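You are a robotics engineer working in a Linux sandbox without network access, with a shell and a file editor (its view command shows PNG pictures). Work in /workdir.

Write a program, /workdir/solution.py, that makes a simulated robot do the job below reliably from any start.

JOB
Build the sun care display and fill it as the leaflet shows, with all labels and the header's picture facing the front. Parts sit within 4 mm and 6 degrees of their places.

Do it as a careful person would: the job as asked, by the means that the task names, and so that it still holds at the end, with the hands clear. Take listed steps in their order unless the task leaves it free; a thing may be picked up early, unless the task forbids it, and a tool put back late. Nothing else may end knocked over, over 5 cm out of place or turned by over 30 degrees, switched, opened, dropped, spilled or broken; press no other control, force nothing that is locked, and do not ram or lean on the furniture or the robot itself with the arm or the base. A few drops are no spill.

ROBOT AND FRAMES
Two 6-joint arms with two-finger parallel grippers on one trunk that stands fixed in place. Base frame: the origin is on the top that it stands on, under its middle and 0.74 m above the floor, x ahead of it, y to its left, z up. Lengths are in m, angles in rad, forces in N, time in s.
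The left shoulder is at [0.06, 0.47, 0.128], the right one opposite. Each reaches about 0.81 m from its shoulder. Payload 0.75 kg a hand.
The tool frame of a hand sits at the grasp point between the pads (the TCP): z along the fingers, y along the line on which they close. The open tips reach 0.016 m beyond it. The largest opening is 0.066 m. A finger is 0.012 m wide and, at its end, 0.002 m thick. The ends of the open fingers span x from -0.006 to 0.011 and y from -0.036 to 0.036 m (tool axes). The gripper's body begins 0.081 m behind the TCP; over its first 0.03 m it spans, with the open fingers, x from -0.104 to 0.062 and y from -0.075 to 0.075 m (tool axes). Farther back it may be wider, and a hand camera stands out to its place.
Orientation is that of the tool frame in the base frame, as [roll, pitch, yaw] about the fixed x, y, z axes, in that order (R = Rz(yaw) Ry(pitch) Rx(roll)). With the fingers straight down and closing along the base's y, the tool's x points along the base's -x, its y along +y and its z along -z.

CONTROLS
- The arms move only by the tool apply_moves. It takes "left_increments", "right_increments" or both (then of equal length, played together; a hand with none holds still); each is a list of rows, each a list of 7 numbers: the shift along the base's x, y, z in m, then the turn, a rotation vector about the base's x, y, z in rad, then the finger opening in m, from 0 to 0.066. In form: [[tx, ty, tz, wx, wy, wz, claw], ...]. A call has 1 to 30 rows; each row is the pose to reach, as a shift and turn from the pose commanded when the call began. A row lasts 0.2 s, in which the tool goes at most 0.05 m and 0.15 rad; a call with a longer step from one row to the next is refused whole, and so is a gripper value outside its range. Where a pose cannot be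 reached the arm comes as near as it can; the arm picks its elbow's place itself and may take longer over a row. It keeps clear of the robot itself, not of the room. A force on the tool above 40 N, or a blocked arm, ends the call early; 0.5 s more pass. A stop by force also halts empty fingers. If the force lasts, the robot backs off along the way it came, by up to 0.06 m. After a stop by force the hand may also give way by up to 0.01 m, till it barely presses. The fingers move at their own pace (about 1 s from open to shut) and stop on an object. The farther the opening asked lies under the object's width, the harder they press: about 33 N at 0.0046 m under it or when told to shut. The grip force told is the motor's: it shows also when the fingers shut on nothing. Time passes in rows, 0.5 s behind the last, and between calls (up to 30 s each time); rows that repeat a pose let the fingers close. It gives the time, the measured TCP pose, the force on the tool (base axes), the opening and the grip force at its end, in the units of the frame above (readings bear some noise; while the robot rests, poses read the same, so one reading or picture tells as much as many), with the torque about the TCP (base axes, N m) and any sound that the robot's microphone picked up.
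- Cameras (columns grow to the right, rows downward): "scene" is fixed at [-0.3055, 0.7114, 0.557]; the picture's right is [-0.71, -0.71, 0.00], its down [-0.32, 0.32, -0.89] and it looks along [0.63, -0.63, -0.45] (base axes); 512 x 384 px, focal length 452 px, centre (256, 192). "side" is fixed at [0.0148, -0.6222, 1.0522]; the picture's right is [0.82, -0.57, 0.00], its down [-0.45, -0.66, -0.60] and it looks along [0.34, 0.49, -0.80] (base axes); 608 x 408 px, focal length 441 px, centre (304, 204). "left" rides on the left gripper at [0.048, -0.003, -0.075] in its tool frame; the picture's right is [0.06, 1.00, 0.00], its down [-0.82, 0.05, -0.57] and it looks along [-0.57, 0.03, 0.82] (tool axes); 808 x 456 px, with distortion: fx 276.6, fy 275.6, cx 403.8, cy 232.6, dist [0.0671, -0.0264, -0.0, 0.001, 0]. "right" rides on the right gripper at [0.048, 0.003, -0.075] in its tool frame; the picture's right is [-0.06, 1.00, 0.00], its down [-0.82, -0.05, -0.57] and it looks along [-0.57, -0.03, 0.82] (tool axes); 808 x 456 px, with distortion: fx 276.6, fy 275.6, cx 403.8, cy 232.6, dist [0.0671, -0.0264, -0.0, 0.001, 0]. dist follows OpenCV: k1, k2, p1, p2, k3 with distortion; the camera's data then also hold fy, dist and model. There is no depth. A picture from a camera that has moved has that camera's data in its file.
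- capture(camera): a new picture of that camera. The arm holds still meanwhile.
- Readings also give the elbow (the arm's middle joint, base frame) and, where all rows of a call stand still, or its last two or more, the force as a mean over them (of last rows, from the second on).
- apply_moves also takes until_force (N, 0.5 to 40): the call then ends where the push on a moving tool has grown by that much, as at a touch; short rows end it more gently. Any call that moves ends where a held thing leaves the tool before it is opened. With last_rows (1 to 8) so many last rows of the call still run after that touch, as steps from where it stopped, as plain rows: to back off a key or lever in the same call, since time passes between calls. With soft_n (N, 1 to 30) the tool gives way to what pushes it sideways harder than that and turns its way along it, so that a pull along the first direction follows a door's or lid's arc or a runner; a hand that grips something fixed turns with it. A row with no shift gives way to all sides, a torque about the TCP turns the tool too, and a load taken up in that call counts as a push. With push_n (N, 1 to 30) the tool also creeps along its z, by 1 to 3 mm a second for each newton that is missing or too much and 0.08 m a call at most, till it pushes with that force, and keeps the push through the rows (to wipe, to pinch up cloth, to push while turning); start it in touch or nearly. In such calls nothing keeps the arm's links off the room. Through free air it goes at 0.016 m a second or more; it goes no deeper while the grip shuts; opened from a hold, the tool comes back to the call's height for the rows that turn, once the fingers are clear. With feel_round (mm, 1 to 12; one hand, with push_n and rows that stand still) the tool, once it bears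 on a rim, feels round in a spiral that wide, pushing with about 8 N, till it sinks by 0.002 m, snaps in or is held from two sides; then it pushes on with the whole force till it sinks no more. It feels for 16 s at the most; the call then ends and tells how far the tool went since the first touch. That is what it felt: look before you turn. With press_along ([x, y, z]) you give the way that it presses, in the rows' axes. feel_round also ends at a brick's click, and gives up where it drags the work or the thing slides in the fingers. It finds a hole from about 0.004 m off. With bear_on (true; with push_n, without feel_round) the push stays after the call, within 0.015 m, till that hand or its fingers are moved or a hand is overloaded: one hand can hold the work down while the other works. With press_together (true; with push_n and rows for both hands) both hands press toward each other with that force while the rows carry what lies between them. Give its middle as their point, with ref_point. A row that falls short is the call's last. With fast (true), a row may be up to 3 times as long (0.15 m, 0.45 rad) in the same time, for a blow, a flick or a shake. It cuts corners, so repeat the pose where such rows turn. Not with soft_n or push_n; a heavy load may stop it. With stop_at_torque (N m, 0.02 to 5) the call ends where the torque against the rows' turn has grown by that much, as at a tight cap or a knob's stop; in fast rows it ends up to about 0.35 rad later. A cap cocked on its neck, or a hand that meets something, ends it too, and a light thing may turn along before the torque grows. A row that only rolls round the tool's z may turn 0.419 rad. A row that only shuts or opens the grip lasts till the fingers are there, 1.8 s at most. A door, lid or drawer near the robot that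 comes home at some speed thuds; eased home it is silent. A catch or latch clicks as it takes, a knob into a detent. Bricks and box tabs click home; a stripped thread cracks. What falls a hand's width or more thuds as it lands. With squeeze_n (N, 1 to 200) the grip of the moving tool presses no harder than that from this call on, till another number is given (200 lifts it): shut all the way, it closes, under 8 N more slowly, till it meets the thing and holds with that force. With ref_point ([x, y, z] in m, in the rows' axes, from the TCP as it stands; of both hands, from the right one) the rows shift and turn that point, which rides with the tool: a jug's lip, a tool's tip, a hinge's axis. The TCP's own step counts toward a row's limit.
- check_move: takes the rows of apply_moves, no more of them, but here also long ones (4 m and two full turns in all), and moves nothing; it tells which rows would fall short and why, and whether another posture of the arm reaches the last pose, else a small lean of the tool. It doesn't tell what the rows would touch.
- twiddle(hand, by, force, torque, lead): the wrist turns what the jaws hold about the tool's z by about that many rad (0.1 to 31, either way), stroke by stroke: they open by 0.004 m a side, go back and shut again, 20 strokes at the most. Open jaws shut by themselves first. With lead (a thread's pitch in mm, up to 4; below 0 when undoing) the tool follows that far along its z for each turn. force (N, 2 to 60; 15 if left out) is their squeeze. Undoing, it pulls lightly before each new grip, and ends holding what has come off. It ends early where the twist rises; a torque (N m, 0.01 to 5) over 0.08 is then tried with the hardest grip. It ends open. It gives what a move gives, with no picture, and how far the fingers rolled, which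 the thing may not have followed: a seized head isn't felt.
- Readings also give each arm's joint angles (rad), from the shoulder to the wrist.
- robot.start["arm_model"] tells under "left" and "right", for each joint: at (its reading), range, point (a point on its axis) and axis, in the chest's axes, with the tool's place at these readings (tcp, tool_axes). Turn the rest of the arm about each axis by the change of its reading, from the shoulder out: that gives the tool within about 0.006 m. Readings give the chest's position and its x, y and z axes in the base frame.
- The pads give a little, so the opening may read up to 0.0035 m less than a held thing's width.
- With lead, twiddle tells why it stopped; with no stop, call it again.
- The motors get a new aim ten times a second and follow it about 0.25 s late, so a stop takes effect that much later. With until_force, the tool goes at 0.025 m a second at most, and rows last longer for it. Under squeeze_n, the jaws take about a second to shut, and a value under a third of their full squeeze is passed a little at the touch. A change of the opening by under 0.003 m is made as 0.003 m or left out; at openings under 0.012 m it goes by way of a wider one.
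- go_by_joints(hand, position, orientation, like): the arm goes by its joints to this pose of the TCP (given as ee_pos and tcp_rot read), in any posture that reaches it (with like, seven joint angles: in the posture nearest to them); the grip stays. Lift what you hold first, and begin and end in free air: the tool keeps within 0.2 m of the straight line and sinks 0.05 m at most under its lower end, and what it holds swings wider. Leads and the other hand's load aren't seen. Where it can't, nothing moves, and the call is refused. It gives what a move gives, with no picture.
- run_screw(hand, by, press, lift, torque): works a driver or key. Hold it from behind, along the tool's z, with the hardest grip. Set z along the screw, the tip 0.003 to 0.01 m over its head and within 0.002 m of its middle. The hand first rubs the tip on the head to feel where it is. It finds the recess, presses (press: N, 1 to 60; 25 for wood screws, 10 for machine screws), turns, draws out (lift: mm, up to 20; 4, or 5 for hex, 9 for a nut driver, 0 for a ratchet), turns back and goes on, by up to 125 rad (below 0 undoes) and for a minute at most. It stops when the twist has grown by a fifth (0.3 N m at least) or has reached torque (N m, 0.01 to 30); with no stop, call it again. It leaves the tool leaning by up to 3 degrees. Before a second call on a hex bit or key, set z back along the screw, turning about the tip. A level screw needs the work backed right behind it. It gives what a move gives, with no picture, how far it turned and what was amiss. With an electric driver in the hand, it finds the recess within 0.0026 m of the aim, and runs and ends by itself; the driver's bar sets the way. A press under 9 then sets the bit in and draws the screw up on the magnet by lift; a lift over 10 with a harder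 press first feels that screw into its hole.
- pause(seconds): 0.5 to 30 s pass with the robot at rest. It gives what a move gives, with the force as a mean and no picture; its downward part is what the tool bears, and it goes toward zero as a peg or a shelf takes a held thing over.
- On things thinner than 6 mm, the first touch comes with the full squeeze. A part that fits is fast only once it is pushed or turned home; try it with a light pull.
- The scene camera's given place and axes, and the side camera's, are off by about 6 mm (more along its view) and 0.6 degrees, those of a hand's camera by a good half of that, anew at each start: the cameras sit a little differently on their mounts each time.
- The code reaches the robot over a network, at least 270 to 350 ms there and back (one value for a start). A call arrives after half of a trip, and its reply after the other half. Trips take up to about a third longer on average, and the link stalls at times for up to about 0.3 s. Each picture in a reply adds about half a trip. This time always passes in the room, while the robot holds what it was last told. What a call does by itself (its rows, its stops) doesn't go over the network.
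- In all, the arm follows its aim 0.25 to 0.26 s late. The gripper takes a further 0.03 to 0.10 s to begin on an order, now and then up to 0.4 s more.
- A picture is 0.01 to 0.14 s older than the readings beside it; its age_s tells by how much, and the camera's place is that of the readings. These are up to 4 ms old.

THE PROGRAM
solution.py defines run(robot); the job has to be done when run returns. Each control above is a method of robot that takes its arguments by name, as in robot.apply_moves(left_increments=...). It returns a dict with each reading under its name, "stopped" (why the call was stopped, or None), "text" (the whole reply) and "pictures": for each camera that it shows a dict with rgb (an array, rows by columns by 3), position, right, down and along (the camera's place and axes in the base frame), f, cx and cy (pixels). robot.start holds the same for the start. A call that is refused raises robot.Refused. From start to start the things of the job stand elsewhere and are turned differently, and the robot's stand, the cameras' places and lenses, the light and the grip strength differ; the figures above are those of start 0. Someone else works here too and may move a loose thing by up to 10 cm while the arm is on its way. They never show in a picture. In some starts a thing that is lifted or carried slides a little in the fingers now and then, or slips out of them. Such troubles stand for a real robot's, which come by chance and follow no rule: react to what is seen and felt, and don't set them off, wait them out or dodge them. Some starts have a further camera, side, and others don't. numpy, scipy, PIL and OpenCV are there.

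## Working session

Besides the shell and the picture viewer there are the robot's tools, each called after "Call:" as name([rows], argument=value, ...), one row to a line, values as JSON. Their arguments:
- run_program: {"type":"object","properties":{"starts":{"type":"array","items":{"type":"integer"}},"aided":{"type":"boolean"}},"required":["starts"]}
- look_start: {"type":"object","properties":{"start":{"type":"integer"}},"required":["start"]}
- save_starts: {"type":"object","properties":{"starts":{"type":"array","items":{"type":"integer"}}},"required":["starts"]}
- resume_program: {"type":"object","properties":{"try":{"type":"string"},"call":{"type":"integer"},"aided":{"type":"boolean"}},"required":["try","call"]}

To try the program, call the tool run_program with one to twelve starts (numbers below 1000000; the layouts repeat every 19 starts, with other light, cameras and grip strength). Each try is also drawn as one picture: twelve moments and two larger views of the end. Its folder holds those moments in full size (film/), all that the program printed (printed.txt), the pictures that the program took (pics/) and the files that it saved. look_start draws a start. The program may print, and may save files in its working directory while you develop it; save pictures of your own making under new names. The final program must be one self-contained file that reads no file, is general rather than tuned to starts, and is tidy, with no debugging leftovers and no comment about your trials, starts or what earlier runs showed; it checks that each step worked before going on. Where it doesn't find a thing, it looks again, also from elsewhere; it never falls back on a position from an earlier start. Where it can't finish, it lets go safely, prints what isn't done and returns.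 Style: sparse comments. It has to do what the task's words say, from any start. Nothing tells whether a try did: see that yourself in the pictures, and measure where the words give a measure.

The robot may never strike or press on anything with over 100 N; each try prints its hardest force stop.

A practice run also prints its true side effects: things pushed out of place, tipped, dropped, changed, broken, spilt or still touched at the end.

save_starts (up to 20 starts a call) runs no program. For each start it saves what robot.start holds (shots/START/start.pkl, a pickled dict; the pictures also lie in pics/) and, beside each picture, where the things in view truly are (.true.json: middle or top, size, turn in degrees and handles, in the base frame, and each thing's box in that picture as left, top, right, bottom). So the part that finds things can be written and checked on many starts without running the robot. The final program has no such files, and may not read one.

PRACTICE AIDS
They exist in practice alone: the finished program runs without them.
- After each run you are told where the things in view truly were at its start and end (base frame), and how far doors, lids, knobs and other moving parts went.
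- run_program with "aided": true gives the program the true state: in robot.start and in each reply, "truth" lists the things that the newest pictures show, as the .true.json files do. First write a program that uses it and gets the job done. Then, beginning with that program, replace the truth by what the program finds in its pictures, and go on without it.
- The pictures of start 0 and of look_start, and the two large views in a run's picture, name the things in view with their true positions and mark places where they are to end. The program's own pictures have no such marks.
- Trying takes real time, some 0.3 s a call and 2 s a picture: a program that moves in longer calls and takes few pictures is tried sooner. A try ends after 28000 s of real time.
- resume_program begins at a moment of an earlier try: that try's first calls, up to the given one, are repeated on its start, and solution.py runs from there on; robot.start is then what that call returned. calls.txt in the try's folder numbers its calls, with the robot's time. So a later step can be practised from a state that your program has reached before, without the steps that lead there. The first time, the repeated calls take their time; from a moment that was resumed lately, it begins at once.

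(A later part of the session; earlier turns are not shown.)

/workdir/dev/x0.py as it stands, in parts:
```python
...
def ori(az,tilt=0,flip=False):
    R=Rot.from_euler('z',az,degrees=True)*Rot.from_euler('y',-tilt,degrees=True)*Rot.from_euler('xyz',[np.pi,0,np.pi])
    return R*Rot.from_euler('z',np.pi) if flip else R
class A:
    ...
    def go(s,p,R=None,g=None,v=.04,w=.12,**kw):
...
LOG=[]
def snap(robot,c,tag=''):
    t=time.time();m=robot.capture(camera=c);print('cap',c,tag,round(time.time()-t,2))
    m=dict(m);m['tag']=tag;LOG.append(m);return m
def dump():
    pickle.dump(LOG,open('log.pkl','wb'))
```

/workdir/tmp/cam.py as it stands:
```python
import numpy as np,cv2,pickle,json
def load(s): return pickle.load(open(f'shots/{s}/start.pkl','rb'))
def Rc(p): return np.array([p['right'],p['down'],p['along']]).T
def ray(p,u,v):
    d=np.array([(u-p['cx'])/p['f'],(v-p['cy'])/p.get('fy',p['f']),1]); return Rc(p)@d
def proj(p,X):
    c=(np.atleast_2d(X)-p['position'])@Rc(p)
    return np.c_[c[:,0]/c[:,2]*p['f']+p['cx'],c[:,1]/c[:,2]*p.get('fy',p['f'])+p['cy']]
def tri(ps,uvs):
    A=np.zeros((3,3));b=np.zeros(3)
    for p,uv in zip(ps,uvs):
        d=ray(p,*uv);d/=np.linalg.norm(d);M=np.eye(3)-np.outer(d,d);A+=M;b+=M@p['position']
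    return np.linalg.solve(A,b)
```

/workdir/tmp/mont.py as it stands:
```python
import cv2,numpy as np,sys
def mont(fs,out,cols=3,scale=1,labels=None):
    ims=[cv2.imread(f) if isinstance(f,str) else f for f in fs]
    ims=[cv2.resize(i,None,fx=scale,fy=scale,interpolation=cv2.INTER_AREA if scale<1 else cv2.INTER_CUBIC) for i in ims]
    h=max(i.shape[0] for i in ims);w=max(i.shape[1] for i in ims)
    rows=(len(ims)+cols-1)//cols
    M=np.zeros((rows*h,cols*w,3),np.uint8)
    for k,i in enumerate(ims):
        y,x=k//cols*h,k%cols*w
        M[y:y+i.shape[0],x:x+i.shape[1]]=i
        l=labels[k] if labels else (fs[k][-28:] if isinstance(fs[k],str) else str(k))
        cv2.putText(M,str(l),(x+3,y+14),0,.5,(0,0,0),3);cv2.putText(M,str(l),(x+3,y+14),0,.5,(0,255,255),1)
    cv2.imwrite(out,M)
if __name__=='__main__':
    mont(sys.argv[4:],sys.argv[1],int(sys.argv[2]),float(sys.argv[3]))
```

View /workdir/tmp/m1.png

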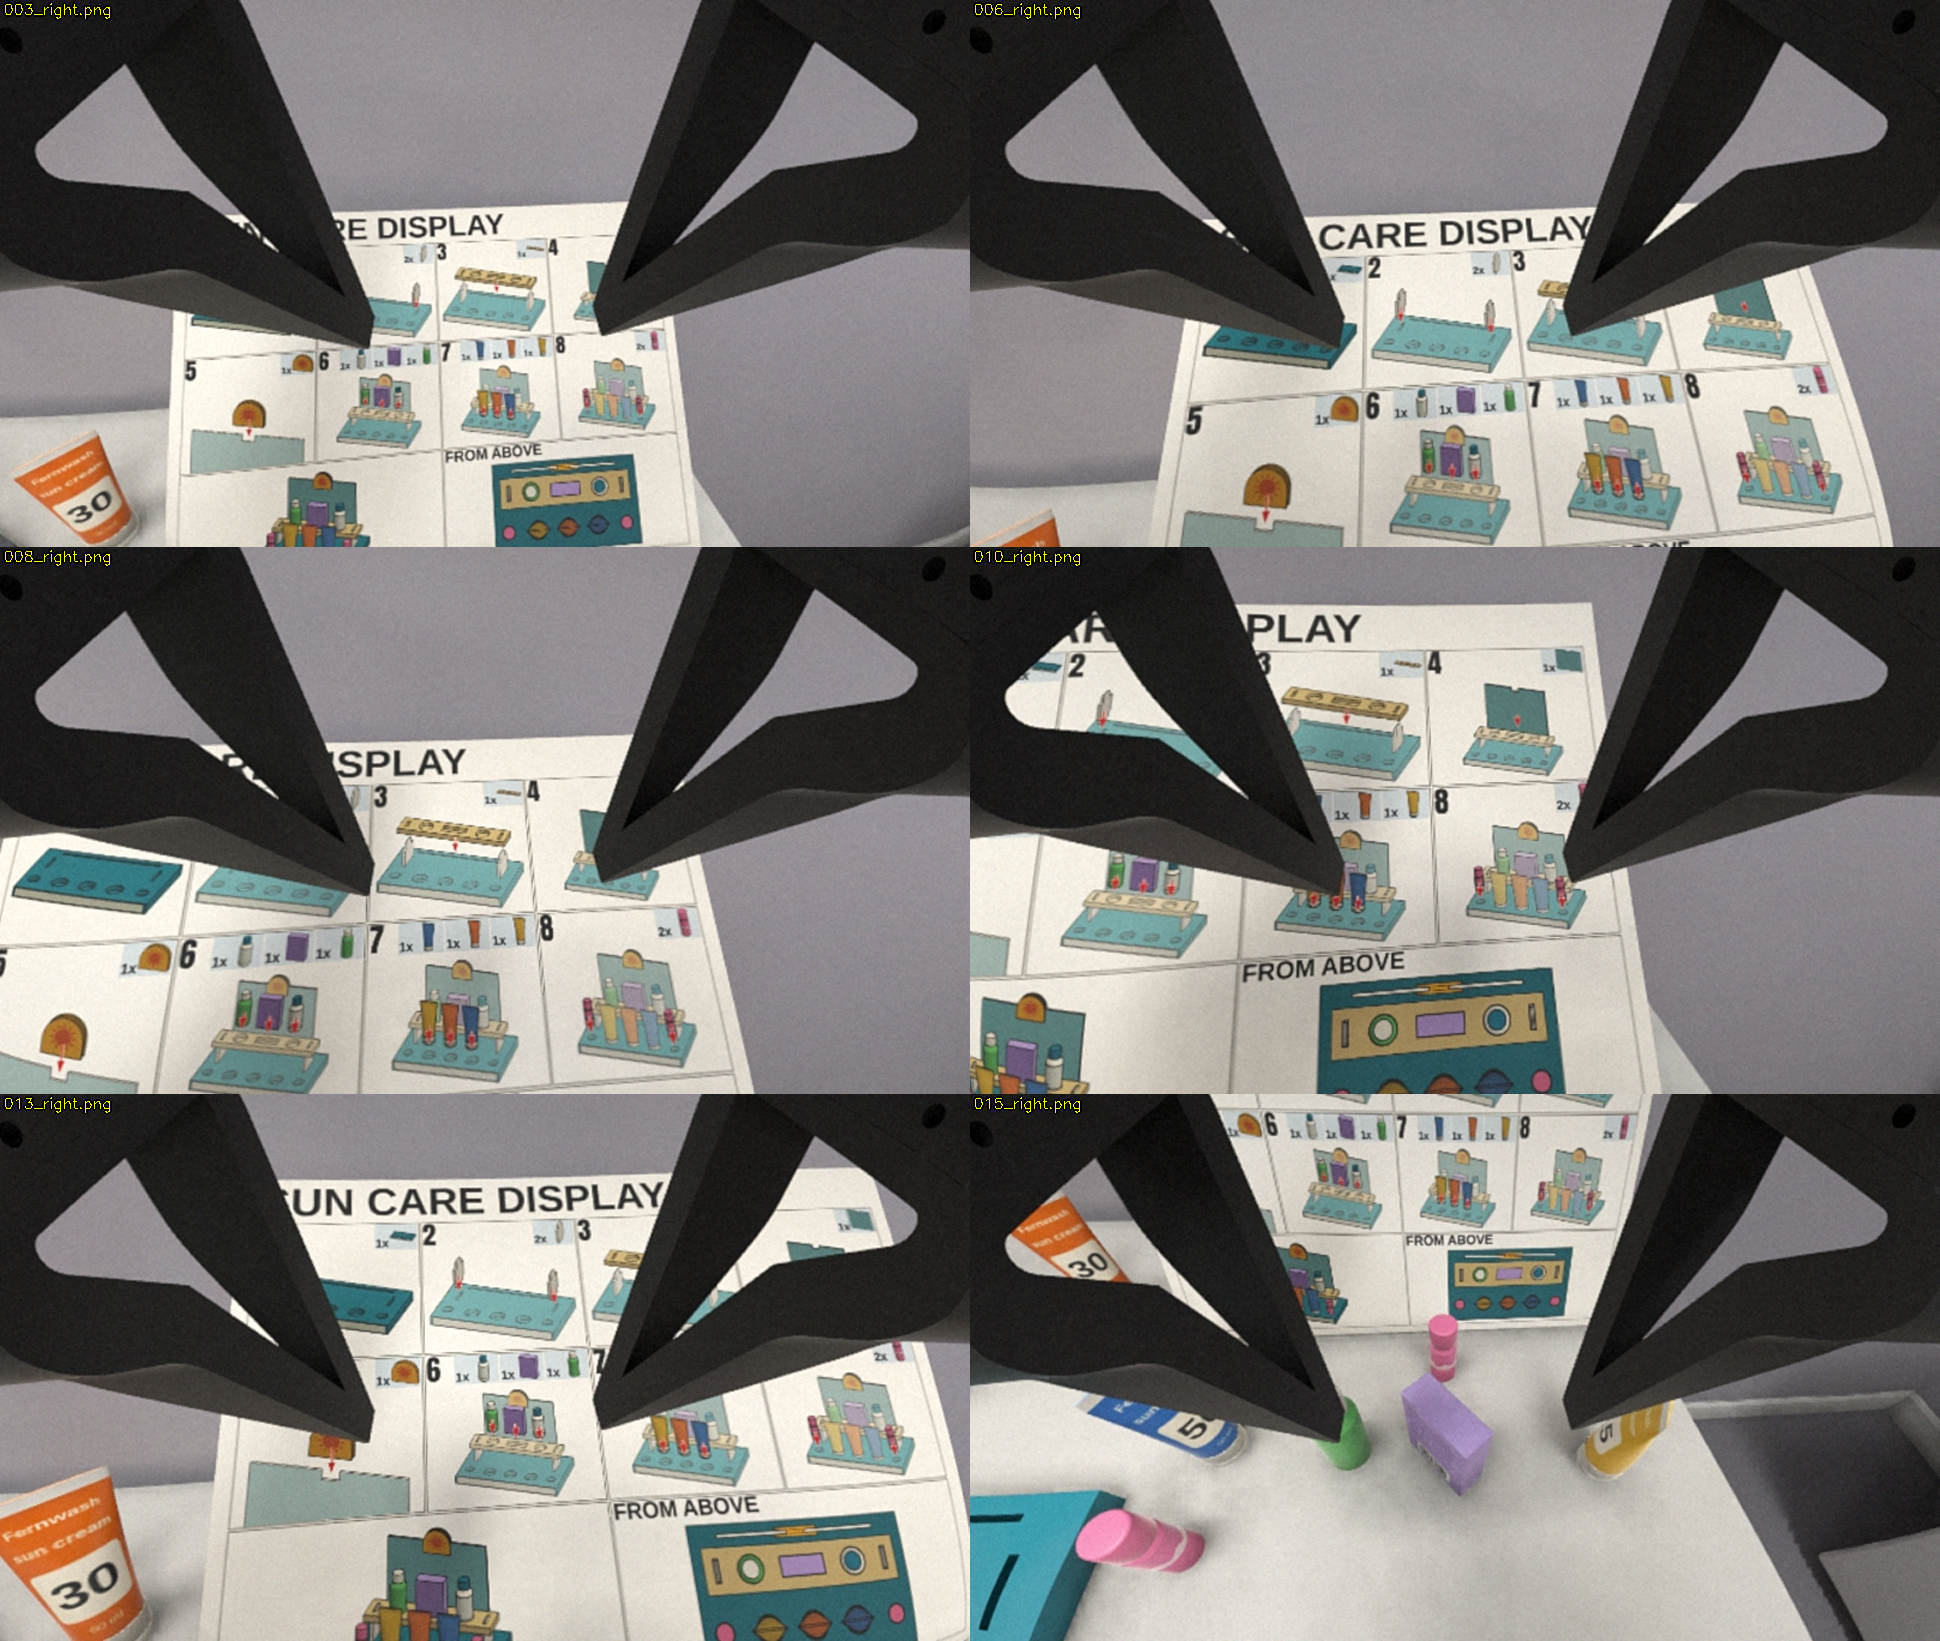

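View /workdir/tmp/m2.png

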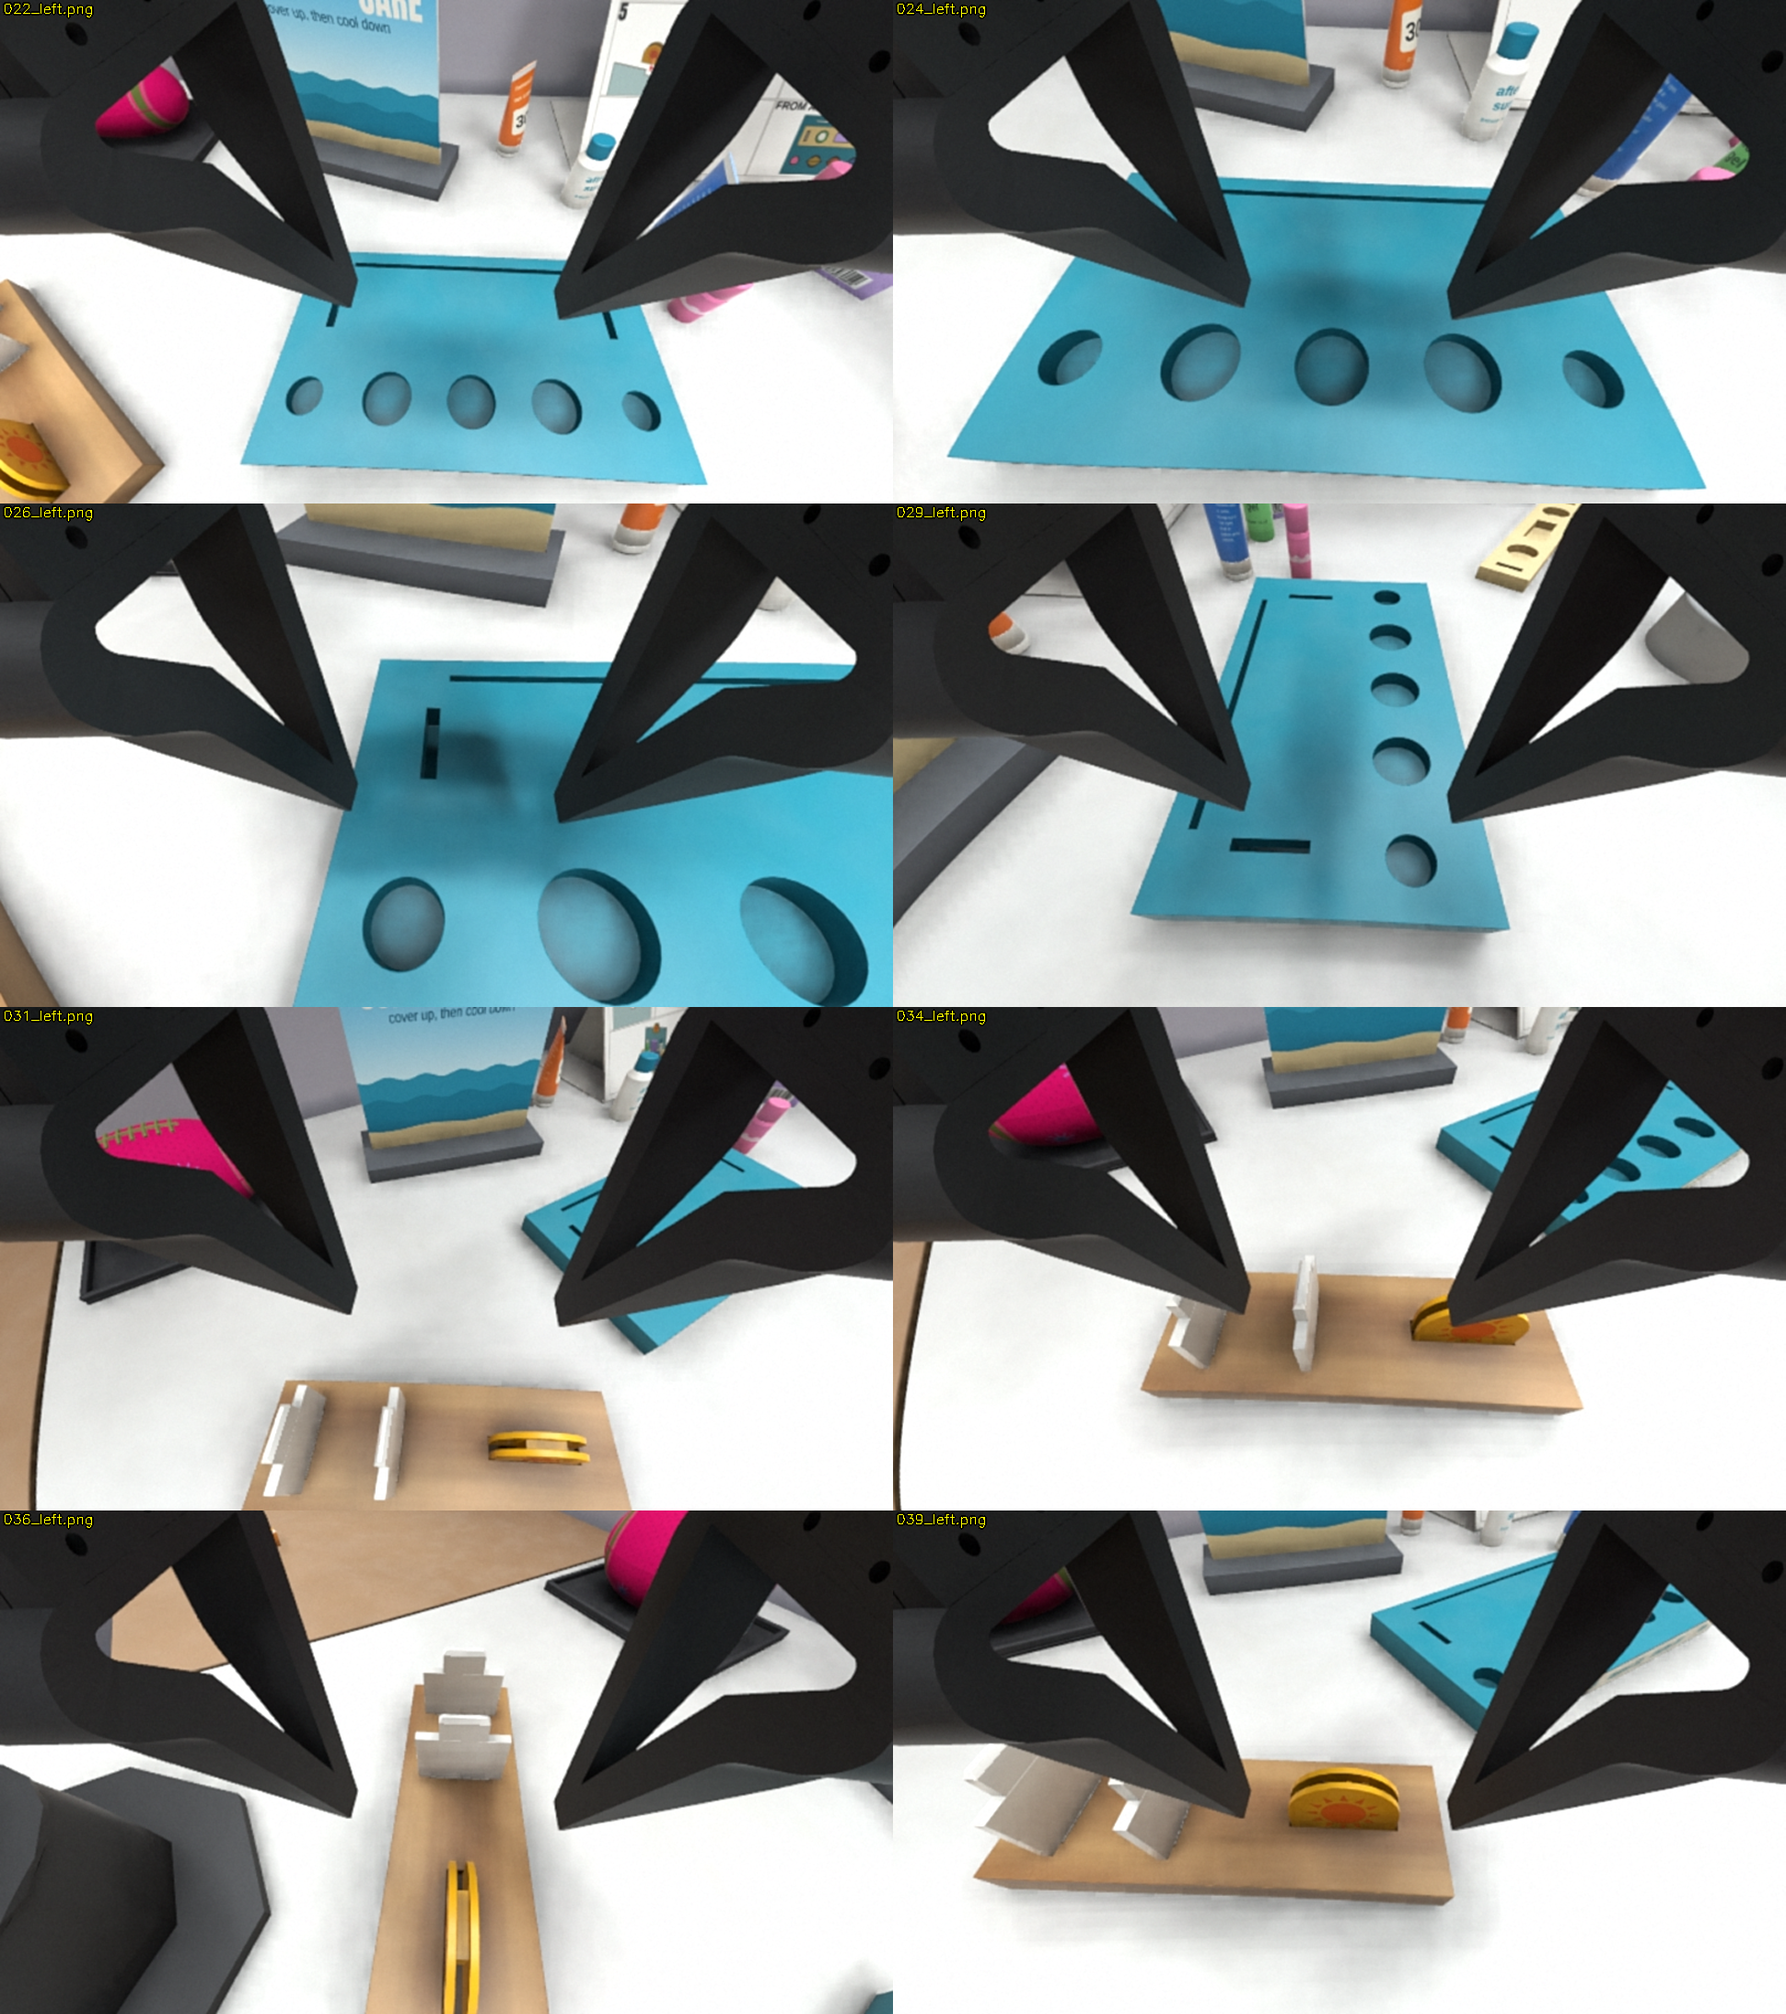

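```bash
cd /workdir; cat > tmp/leaf.py <<'E'
import sys;sys.path.insert(0,'tmp')
from cam import *
from mont import mont
np.set_printoptions(precision=3,suppress=True)
src=cv2.imread('shots/15/pics/000_side.png')
q=np.float32([[297,60],[1047,438],[680,968],[76,510]])/4+[340-.375,100-.375]
H0=cv2.getPerspectiveTransform(np.float32(q),np.float32([[0,0],[420,0],[420,300],[0,300]]))
ref=cv2.warpPerspective(src,H0,(420,300),flags=cv2.INTER_CUBIC)
g=lambda i:cv2.cvtColor(i,cv2.COLOR_BGR2GRAY)
sift=cv2.SIFT_create();k0,d0=sift.detectAndCompute(g(ref),None)
out=[];lab=[]
for s in range(19):
  best=None
  for c in('scene','side'):
    p=load(s)['pictures'][c];im=p['rgb'][:,:,::-1].copy()
    a=np.radians(25);O=np.array([.58,-.35,0]);U=np.array([0,-1,0]);V=-np.array([np.sin(a),0,np.cos(a)])
    W=[O+U*u+V*v for u,v in[(-.45,-.45),(.45,-.45),(.45,.15),(-.45,.15)]]
    H=cv2.getPerspectiveTransform(np.float32(proj(p,W)),np.float32([[0,0],[900,0],[900,600],[0,600]]))
    w=cv2.warpPerspective(im,H,(900,600),flags=cv2.INTER_CUBIC)
    k,d=sift.detectAndCompute(g(w),None)
    m=[a for a,b in cv2.BFMatcher().knnMatch(d0,d,k=2) if a.distance<.8*b.distance]
    if len(m)<8: continue
    H1,inl=cv2.findHomography(np.float32([k[a.trainIdx].pt for a in m]),np.float32([k0[a.queryIdx].pt for a in m]),cv2.RANSAC,3)
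    if H1 is not None and (best is None or inl.sum()>best[0]): best=(inl.sum(),cv2.warpPerspective(im,H1@H,(420,300),flags=cv2.INTER_CUBIC),np.linalg.inv(H1@H),p)
  if best:
    out.append(best[1][195:,200:]);lab.append(s)
    c=cv2.perspectiveTransform(np.float32([[[0,300],[420,300]]]),best[2])[0];p=best[3]
    print(s,best[0],*[p['position']-ray(p,*uv)*p['position'][2]/ray(p,*uv)[2] for uv in c])
mont(out,'tmp/m1.png',5,1,lab)
E
python3 tmp/leaf.py
```

```text
0 354 [ 0.574 -0.065  0.   ] [ 0.575 -0.484  0.   ]
1 366 [ 0.573 -0.058  0.   ] [ 0.573 -0.478  0.   ]
2 393 [ 0.557 -0.114  0.   ] [ 0.562 -0.531  0.   ]
3 284 [ 0.529 -0.208  0.   ] [ 0.526 -0.632  0.   ]
4 385 [ 0.58  -0.029  0.   ] [ 0.58  -0.465  0.   ]
5 220 [ 0.49  -0.135  0.   ] [ 0.52  -0.546  0.   ]
6 215 [ 0.583 -0.198  0.   ] [ 0.581 -0.624 -0.   ]
7 379 [ 0.581 -0.144  0.   ] [ 0.581 -0.574  0.   ]
8 195 [ 0.549 -0.18   0.   ] [ 0.559 -0.597  0.   ]
9 338 [ 0.586 -0.158  0.   ] [ 0.582 -0.599  0.   ]
10 329 [ 0.58  -0.139  0.   ] [ 0.58  -0.574  0.   ]
11 381 [ 0.532 -0.14   0.   ] [ 0.531 -0.567  0.   ]
12 240 [ 0.572 -0.232  0.   ] [ 0.569 -0.65   0.   ]
13 296 [ 0.509 -0.103  0.   ] [ 0.517 -0.523  0.   ]
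14 365 [ 0.526 -0.212  0.   ] [ 0.53  -0.626  0.   ]
15 1651 [ 0.576 -0.15  -0.   ] [ 0.585 -0.572  0.   ]
16 330 [ 0.555 -0.214  0.   ] [ 0.56  -0.625  0.   ]
17 112 [ 0.582 -0.063  0.   ] [ 0.585 -0.483 -0.   ]
18 301 [ 0.558 -0.152  0.   ] [ 0.566 -0.574  0.   ]
```

View /workdir/tmp/m1.png

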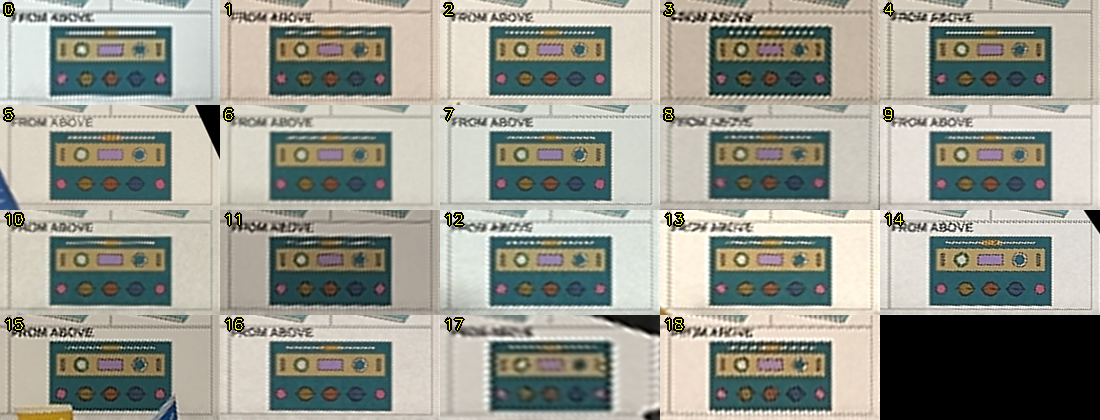

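```bash
cd /workdir; cat > dev/g0.py <<'E'
import numpy as np,cv2,pickle
from scipy.spatial.transform import Rotation as Rot
from scipy.optimize import least_squares
from scipy.ndimage import map_coordinates
np.set_printoptions(precision=4,suppress=True,linewidth=200)
class Cam:
    def __init__(s,p):
        s.K=np.array([[p['f'],0,p['cx']],[0,p.get('fy',p['f']),p['cy']],[0,0,1]]);s.d=np.array(p.get('dist',np.zeros(5)),float)
        s.R=Rot.from_matrix(np.array([p['right'],p['down'],p['along']]).T).as_matrix();s.p=np.array(p['position']);s.rgb=p['rgb']
        s.R0,s.p0=s.R.copy(),s.p.copy()
    def proj(s,X,R=None,p=None):
        R=s.R if R is None else R;p=s.p if p is None else p
        c=(np.atleast_2d(X)-p)@R;x,y=c[:,0]/c[:,2],c[:,1]/c[:,2];r=x*x+y*y;k1,k2,p1,p2,_=s.d
        rr=np.minimum(r,3.4);g=1+k1*rr+k2*rr*rr
        return np.c_[(x*g+2*p1*x*y+p2*(r+2*x*x))*s.K[0,0]+s.K[0,2],(y*g+p1*(r+2*y*y)+2*p2*x*y)*s.K[1,1]+s.K[1,2]]
    def ray(s,uv):
        n=cv2.undistortPointsIter(np.float64(uv).reshape(-1,1,2),s.K,s.d,None,None,(3,50,1e-9)).reshape(-1,2)
        return np.c_[n,np.ones(len(n))]@s.R.T
    def hit(s,uv,z):
        d=s.ray(uv);return s.p+d*((z-s.p[2])/d[:,2])[:,None]
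    def rect(s,O,U,V,u0,u1,v0,v1,res):
        u,v=np.meshgrid(np.arange(u0,u1,res),np.arange(v0,v1,res))
        X=np.array(O)+u[...,None]*np.array(U)+v[...,None]*np.array(V)
        q=s.proj(X.reshape(-1,3)).reshape(*u.shape,2).astype(np.float32)
        return cv2.remap(s.rgb,q[...,0],q[...,1],cv2.INTER_CUBIC)[:,:,::-1].copy()
def cams(f):
    L=pickle.load(open(f,'rb'));out=[]
    for m in L[1:]:
        for n,p in m['pictures'].items():
            c=Cam(p);c.name=n;c.m=m;out.append(c)
    return out
E
cat > tmp/a.py <<'E'
import sys;sys.path[:0]=['dev','tmp']
from g0 import *
C=cams('runs/002_start0/log.pkl')
print([c.name for c in C]); print(C[8].m['truth'][:2] if isinstance(C[8].m['truth'],list) else C[8].m['truth'].keys())
c=C[8]
hsv=cv2.cvtColor(c.rgb,cv2.COLOR_RGB2HSV)
m=((hsv[...,0]>88)&(hsv[...,0]<104)&(hsv[...,1]>70)&(hsv[...,2]>90)).astype(np.uint8)
cs,_=cv2.findContours(m,cv2.RETR_EXTERNAL,cv2.CHAIN_APPROX_NONE);k=max(cs,key=cv2.contourArea)[:,0].astype(float)
def sd(X):
    d=np.abs(X[:,:2]-[.335,.08])-[.085,.15];return d.max(1)
def f(x,c=c):
    c.R=Rot.from_rotvec(x[:3]).as_matrix()@c.R0;c.p=c.p0+x[3:];return sd(c.hit(k,.026))
x=np.zeros(6)
for sc in(.01,.003,.001,.0005): x=least_squares(f,x,loss='cauchy',f_scale=sc).x
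f(x);print(np.degrees(x[:3]),x[3:]*1e3)
im=c.rect([.335,.08,.026],[0,-1,0],[-1,0,0],-.16,.16,-.095,.095,.00025)
for u in range(-150,151,10):
    cv2.line(im,(640+u*4,0),(640+u*4,20 if u%50 else 760),(0,0,255),1)
for v in range(-90,91,10):
    cv2.line(im,(0,380+v*4),(20 if v%50 else 1280,380+v*4),(0,0,255),1)
cv2.imwrite('tmp/a.png',im)
E
python3 tmp/a.py
```

```text
['right', 'right', 'right', 'right', 'right', 'right', 'right', 'left', 'left', 'left', 'left', 'left', 'left', 'left', 'left', 'left', 'side', 'scene']
[{'name': 'shelf support', 'centre': [0.328, 0.494, 0.044], 'size': [0.006, 0.056, 0.071], 'yaw': -122.0, 'tilt': 0, 'foot_top_z': [0.008, 0.079]}, {'name': 'shelf support', 'centre': [0.296, 0.444, 0.044], 'size': [0.006, 0.056, 0.071], 'yaw': -122.0, 'tilt': 0, 'foot_top_z': [0.008, 0.079]}]
[-0.8625 -7.2336 -1.6413] [-19.405    0.7954  -2.249 ]
```

View /workdir/tmp/a.png

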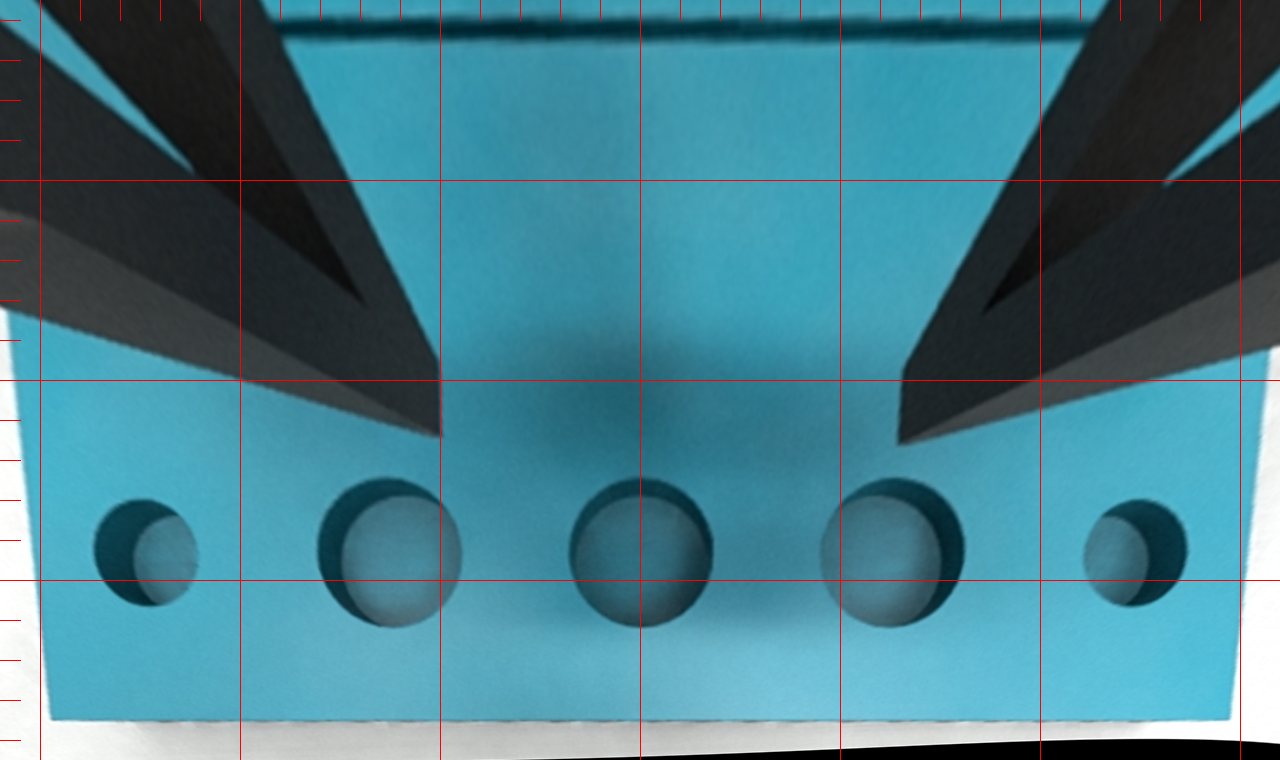

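```bash
cd /workdir; cat > dev/kin.py <<'E'
import numpy as np
from scipy.spatial.transform import Rotation as Rot
def Rz(a): c,s=np.cos(a),np.sin(a);return np.array([[c,-s,0],[s,c,0],[0,0,1.]])
def Ry(a): c,s=np.cos(a),np.sin(a);return np.array([[c,0,s],[0,1.,0],[-s,0,c]])
def Rx(a): c,s=np.cos(a),np.sin(a);return np.array([[1.,0,0],[0,c,-s],[0,s,c]])
PAR=[.0596,.3,.3,.1997]
SH={'left':np.array([.06,.47,.128]),'right':np.array([.06,-.47,.128])}
def qof(m,h):
    q=np.delete(np.array(m[h+'_joint angles']),2)
    return q*[-1,1,1,-1,1,-1] if h=='left' else q
def fk(q,h,par=PAR):
    A=Rz(q[0])@Ry(q[1]);B=A@Ry(q[2]);R=B@Rz(q[3])@Ry(q[4])@Rz(q[5])
    T=np.eye(4);T[:3,:3]=R;T[:3,3]=SH[h]+A@[par[0],0,par[1]]+B[:,2]*par[2]+R[:,2]*par[3];return T
def ik(T,h,par=PAR):
    w=T[:3,3]-T[:3,2]*par[3]-SH[h];q0=np.arctan2(w[1],w[0]);r=np.hypot(w[0],w[1]);d=np.hypot(r,w[2])
    a=np.hypot(par[0],par[1]);b=par[2];o=np.arctan2(par[0],par[1])
    c=(d*d-a*a-b*b)/(2*a*b)
    if abs(c)>1: return None
    e=np.arccos(c);q1=np.arctan2(r,w[2])-np.arctan2(b*np.sin(e),a+b*np.cos(e))-o;q2=e+o
    M=(Rz(q0)@Ry(q1+q2)).T@T[:3,:3]
    return np.array([q0,q1,q2,np.arctan2(M[1,2],M[0,2]),np.arccos(np.clip(M[2,2],-1,1)),np.arctan2(M[2,1],-M[2,0])])
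def tof(m,h):
    T=np.eye(4);T[:3,:3]=Rot.from_euler('xyz',m[h+'_tcp_rot']).as_matrix();T[:3,3]=m[h+'_ee_pos'];return T
E
cat > tmp/a.py <<'E'
import sys;sys.path[:0]=['dev','tmp']
from g0 import *
from kin import *
L=pickle.load(open('runs/002_start0/log.pkl','rb'))
f=lambda p:np.concatenate([fk(qof(m,h),h,p)[:3,3]-tof(m,h)[:3,3] for m in L for h in SH])
r=least_squares(f,PAR);print(r.x,np.abs(r.fun).max(),r.fun.std())
for m in L[1:14:2]:
    h=list(m['pictures'])[0];c=Cam(m['pictures'][h]);T=tof(m,h)
    print(h,(ik(T,h)-qof(m,h)),(c.p-T[:3,3])@T[:3,:3],Rot.from_matrix(T[:3,:3].T@c.R).as_rotvec())
E
python3 tmp/a.py
cat dev/kin.py dev/x0.py - > solution.py <<'E'
def TT(p,R):
    T=np.eye(4);T[:3,:3]=R.as_matrix();T[:3,3]=p;return T
def gq(a,q,g=None,n=None):
    q0=ik(TT(a.p,a.R),a.h)
    T1=fk(q,a.h)
    n=n or int(max(1,np.abs(q-q0).max()/.07,np.linalg.norm(T1[:3,3]-a.p)/.025))+1
    g=a.g if g is None else g
    Ts=[fk(q0+(q-q0)*k/n,a.h) for k in range(1,n+1)]
    for i in range(0,n,30):
        rows=[[*(T[:3,3]-a.p),*(Rot.from_matrix(T[:3,:3])*a.R.inv()).as_rotvec(),g] for T in Ts[i:i+30]]
        a.last=a.r.apply_moves(**{a.h+'_increments':[[float(x) for x in r] for r in rows]})
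        T=Ts[i:i+30][-1];a.p=T[:3,3];a.R=Rot.from_matrix(T[:3,:3])
    a.g=g
    m=dict(a.last);m['cmd']=q;m['h']=a.h;m['pictures']={};m.pop('truth',0);MOV.append(m)
    return m
MOV=[]
def run(robot):
    LOG.append(dict(robot.start))
    tr={t['name']:t for t in robot.start['truth']}
    c=np.array(tr['display plinth']['centre'])
    arms={h:A(robot,h) for h in SH}
    park={h:np.array([0.3*(1 if h=='left' else -1),-.3,1.5,0,1.9,0]) for h in SH}
    for h,a in arms.items(): a.go(a.p+[0,0,.06]);gq(a,park[h])
    rng=np.random.default_rng(int(abs(c[1])*1000))
    for h,a in arms.items():
        Q=[]
        while len(Q)<16:
            az=rng.uniform(-130,130);R=ori(az,rng.uniform(-15,40))
            if rng.random()<.25: R=R*Rot.from_euler('z',rng.uniform(-180,180),degrees=True)
            p=c+R.apply(np.array([.2,0,-1])*rng.uniform(.13,.25))+[rng.uniform(-.03,.03),rng.uniform(-.05,.05),0]
            q=ik(TT(p,R),h)
            if q is None or p[2]<.15 or p[0]>.37 or p[0]<.16 or abs(q[3])>1.3 or not .5<q[4]<2.1 or abs(q[5])>2.9 or q[2]<.4 or q[1]>1.1: continue
            w=p-R.apply([0,0,.15])
            if w[0]>.38 or w[0]<.15: continue
            Q.append(q)
        Q.sort(key=lambda q:q[5])
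        for i,q in enumerate(Q):
            gq(a,q,g=[.066,.066,.04,.066,.02,.066,0,.066][i%8]);m=snap(robot,h);m['cmd']=q
        q=Q[-1].copy()
        for d in [.004]*4+[-.004]*10+[.004]*8:
            q=q+d;gq(a,q,n=1)
        snap(robot,h)
        gq(a,park[h])
    dump();pickle.dump(MOV,open('mov.pkl','wb'))
E
```

```text
Traceback (most recent call last):
  File "/workdir/tmp/a.py", line 6, in <module>
    r=least_squares(f,PAR);print(r.x,np.abs(r.fun).max(),r.fun.std())
    return func(*args, **kwargs)
    vector_fun = VectorFunction(
        fun_wrapped,
    ...<6 lines>...
        workers=workers
    )
    self._update_fun()
    ~~~~~~~~~~~~~~~~^^
    self.f = self.fun_wrapped(xp_copy(self.x))
             ~~~~~~~~~~~~~~~~^^^^^^^^^^^^^^^^^
    return np.atleast_1d(self.fun(x))
                         ~~~~~~~~^^^
    return self.f(x, *self.args, **self.kwargs)
           ~~~~~~^^^^^^^^^^^^^^^^^^^^^^^^^^^^^^
  File "/workdir/tmp/a.py", line 5, in <lambda>
    f=lambda p:np.concatenate([fk(qof(m,h),h,p)[:3,3]-tof(m,h)[:3,3] for m in L for h in SH])
                                  ~~~^^^^^
  File "/workdir/dev/kin.py", line 9, in qof
    q=np.delete(np.array(m[h+'_joint angles']),2)
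                         ~^^^^^^^^^^^^^^^^^^^
KeyError: 'left_joint angles'
```

Call:
run_program(starts=[4,8], aided=true)

```text
start 4: the program ran to its end; ended at 177 s after 118 calls; force stops 0; side effects: none; picture: runs/003_start4/film.png
truly, at the start (base frame, m): shelf support middle [0.213, 0.512, 0.044], turned -75.0 degrees; shelf support middle [0.229, 0.454, 0.044], turned -75.0 degrees; display shelf middle [0.282, -0.343, 0.007], turned -91.0 degrees; header board middle [0.615, 0.17, 0.108], turned -71.0 degrees; sun topper middle [0.253, 0.362, 0.04], turned -75.0 degrees; yellow tester tube middle [0.175, -0.31, 0.056], turned -151.0 degrees; orange tester tube middle [0.4, -0.137, 0.056], turned 50.0 degrees; blue tester tube middle [0.208, -0.123, 0.056], turned -52.0 degrees; green tester bottle middle [0.503, -0.242, 0.044], turned 134.0 degrees; white tester bottle middle [0.427, -0.382, 0.044], turned 96.0 degrees; cooling mask carton middle [0.434, -0.314, 0.041], turned 164.0 degrees; lip balm stick middle [0.486, -0.385, 0.035], turned 139.0 degrees; lip balm stick middle [0.437, -0.22, 0.035], turned 163.0 degrees; display plinth middle [0.335, 0.08, 0.013], turned -90.0 degrees; slotted board holder middle [0.618, 0.172, 0.011], turned -71.0 degrees; slotted part holder middle [0.237, 0.425, 0.011], turned -75.0 degrees
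truly, at the end (base frame, m): shelf support middle [0.213, 0.512, 0.044], turned -75.0 degrees; shelf support middle [0.229, 0.454, 0.044], turned -75.0 degrees; display shelf middle [0.282, -0.343, 0.007], turned -91.0 degrees; header board middle [0.615, 0.17, 0.108], turned -71.0 degrees; sun topper middle [0.253, 0.362, 0.04], turned -75.0 degrees; yellow tester tube middle [0.175, -0.31, 0.056], turned -151.0 degrees; orange tester tube middle [0.4, -0.137, 0.056], turned 50.0 degrees; blue tester tube middle [0.208, -0.123, 0.056], turned -52.0 degrees; green tester bottle middle [0.503, -0.242, 0.044], turned 134.0 degrees; white tester bottle middle [0.427, -0.382, 0.044], turned 96.0 degrees; cooling mask carton middle [0.434, -0.314, 0.041], turned 164.0 degrees; lip balm stick middle [0.486, -0.385, 0.035], turned 139.0 degrees; lip balm stick middle [0.437, -0.22, 0.035], turned 163.0 degrees; slotted part holder middle [0.237, 0.425, 0.011], turned -75.0 degrees; pink rugby ball middle [0.63, 0.54, 0.056], turned 93.0 degrees
left t 1.1 to [0.3311 0.1275 0.3026] err mm [-0.5  0.8  2.8] deg [-0.2865 -0.401  -0.0563] F [-7.5, 9.3, -7.6] None [] 1.05
right t 7.1 to [ 0.3333 -0.1207  0.3272] err mm [-0.8 -1.6  4.3] deg [ 0.4009 -0.1723 -0.0693] F [-6.2, -9.1, -8.5] None [] 1.96
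cap left  2.11
cap left  1.55
cap left  1.73
cap left  1.56
cap left  1.83
cap left  1.52
cap left  1.85
cap left  1.62
cap left  1.83
cap left  1.71
cap left  1.83
cap left  1.56
cap left  2.01
cap left  1.52
cap left  1.84
cap left  2.13
cap left  1.7
cap right  2.0
cap right  1.64
cap right  1.84
cap right  1.65
cap right  1.77
cap right  1.94
cap right  1.53
cap right  1.81
cap right  1.59
cap right  1.74
cap right  1.45
cap right  1.48
cap right  1.54
cap right  1.47
cap right  1.67
cap right  1.4
cap right  1.69

start 8: the program ran to its end; ended at 204 s after 120 calls; force stops 0; side effects: none; picture: runs/003_start8/film.png
truly, at the start (base frame, m): shelf support middle [0.326, 0.433, 0.044], turned -89.0 degrees; shelf support middle [0.326, 0.373, 0.044], turned -89.0 degrees; display shelf middle [0.193, -0.322, 0.007], turned 94.0 degrees; header board middle [0.557, 0.137, 0.108], turned -88.0 degrees; sun topper middle [0.327, 0.278, 0.04], turned -89.0 degrees; yellow tester tube middle [0.346, -0.477, 0.056], turned 166.0 degrees; orange tester tube middle [0.479, -0.093, 0.056], turned 68.0 degrees; blue tester tube middle [0.492, -0.286, 0.056], turned 63.0 degrees; green tester bottle middle [0.331, -0.246, 0.044], turned -149.0 degrees; white tester bottle middle [0.422, -0.334, 0.044], turned 2.0 degrees; cooling mask carton middle [0.426, -0.558, 0.041], turned -128.0 degrees; lip balm stick middle [0.498, -0.404, 0.035], turned 171.0 degrees; lip balm stick middle [0.571, -0.051, 0.035], turned 76.0 degrees; display plinth middle [0.335, -0.02, 0.013], turned -90.0 degrees; slotted part holder middle [0.326, 0.343, 0.011], turned -89.0 degrees; slotted board holder middle [0.561, 0.137, 0.011], turned -88.0 degrees
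truly, at the end (base frame, m): shelf support middle [0.326, 0.433, 0.044], turned -89.0 degrees; shelf support middle [0.326, 0.373, 0.044], turned -89.0 degrees; display shelf middle [0.193, -0.322, 0.007], turned 94.0 degrees; header board middle [0.557, 0.137, 0.108], turned -88.0 degrees; sun topper middle [0.327, 0.278, 0.04], turned -89.0 degrees; yellow tester tube middle [0.346, -0.477, 0.056], turned 166.0 degrees; orange tester tube middle [0.479, -0.093, 0.056], turned 68.0 degrees; blue tester tube middle [0.492, -0.286, 0.056], turned 63.0 degrees; green tester bottle middle [0.331, -0.246, 0.044], turned -149.0 degrees; white tester bottle middle [0.422, -0.334, 0.044], turned 2.0 degrees; cooling mask carton middle [0.426, -0.558, 0.041], turned -128.0 degrees; lip balm stick middle [0.498, -0.404, 0.035], turned 171.0 degrees; lip balm stick middle [0.571, -0.051, 0.035], turned 76.0 degrees; slotted part holder middle [0.326, 0.343, 0.011], turned -89.0 degrees; pink rugby ball middle [0.63, 0.44, 0.056], turned 93.0 degrees
left t 1.1 to [0.3177 0.1569 0.3022] err mm [-0.4  0.1 -0.8] deg [-0.2291 -0.2293 -0.009 ] F [-6.2, 7.6, -7.5] None [] 1.2
right t 6.6 to [ 0.3349 -0.1159  0.303 ] err mm [-0.8 -1.3  5. ] deg [ 0.2297 -0.3434 -0.0005] F [-7.0, -9.7, -9.0] None [] 1.82
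cap left  2.0
cap left  1.43
cap left  1.7
cap left  1.75
cap left  1.57
cap left  2.03
cap left  2.03
cap left  1.55
cap left  1.73
cap left  1.57
cap left  1.92
cap left  1.55
cap left  1.89
cap left  1.47
cap left  1.79
cap left  1.83
cap left  1.65
cap right  1.57
cap right  1.77
cap right  1.53
cap right  1.84
cap right  1.39
cap right  1.48
cap right  1.83
cap right  1.42
cap right  1.73
cap right  1.39
cap right  1.43
cap right  1.94
cap right  1.34
cap right  1.4
cap right  1.72
cap right  1.57
cap right  1.79
```

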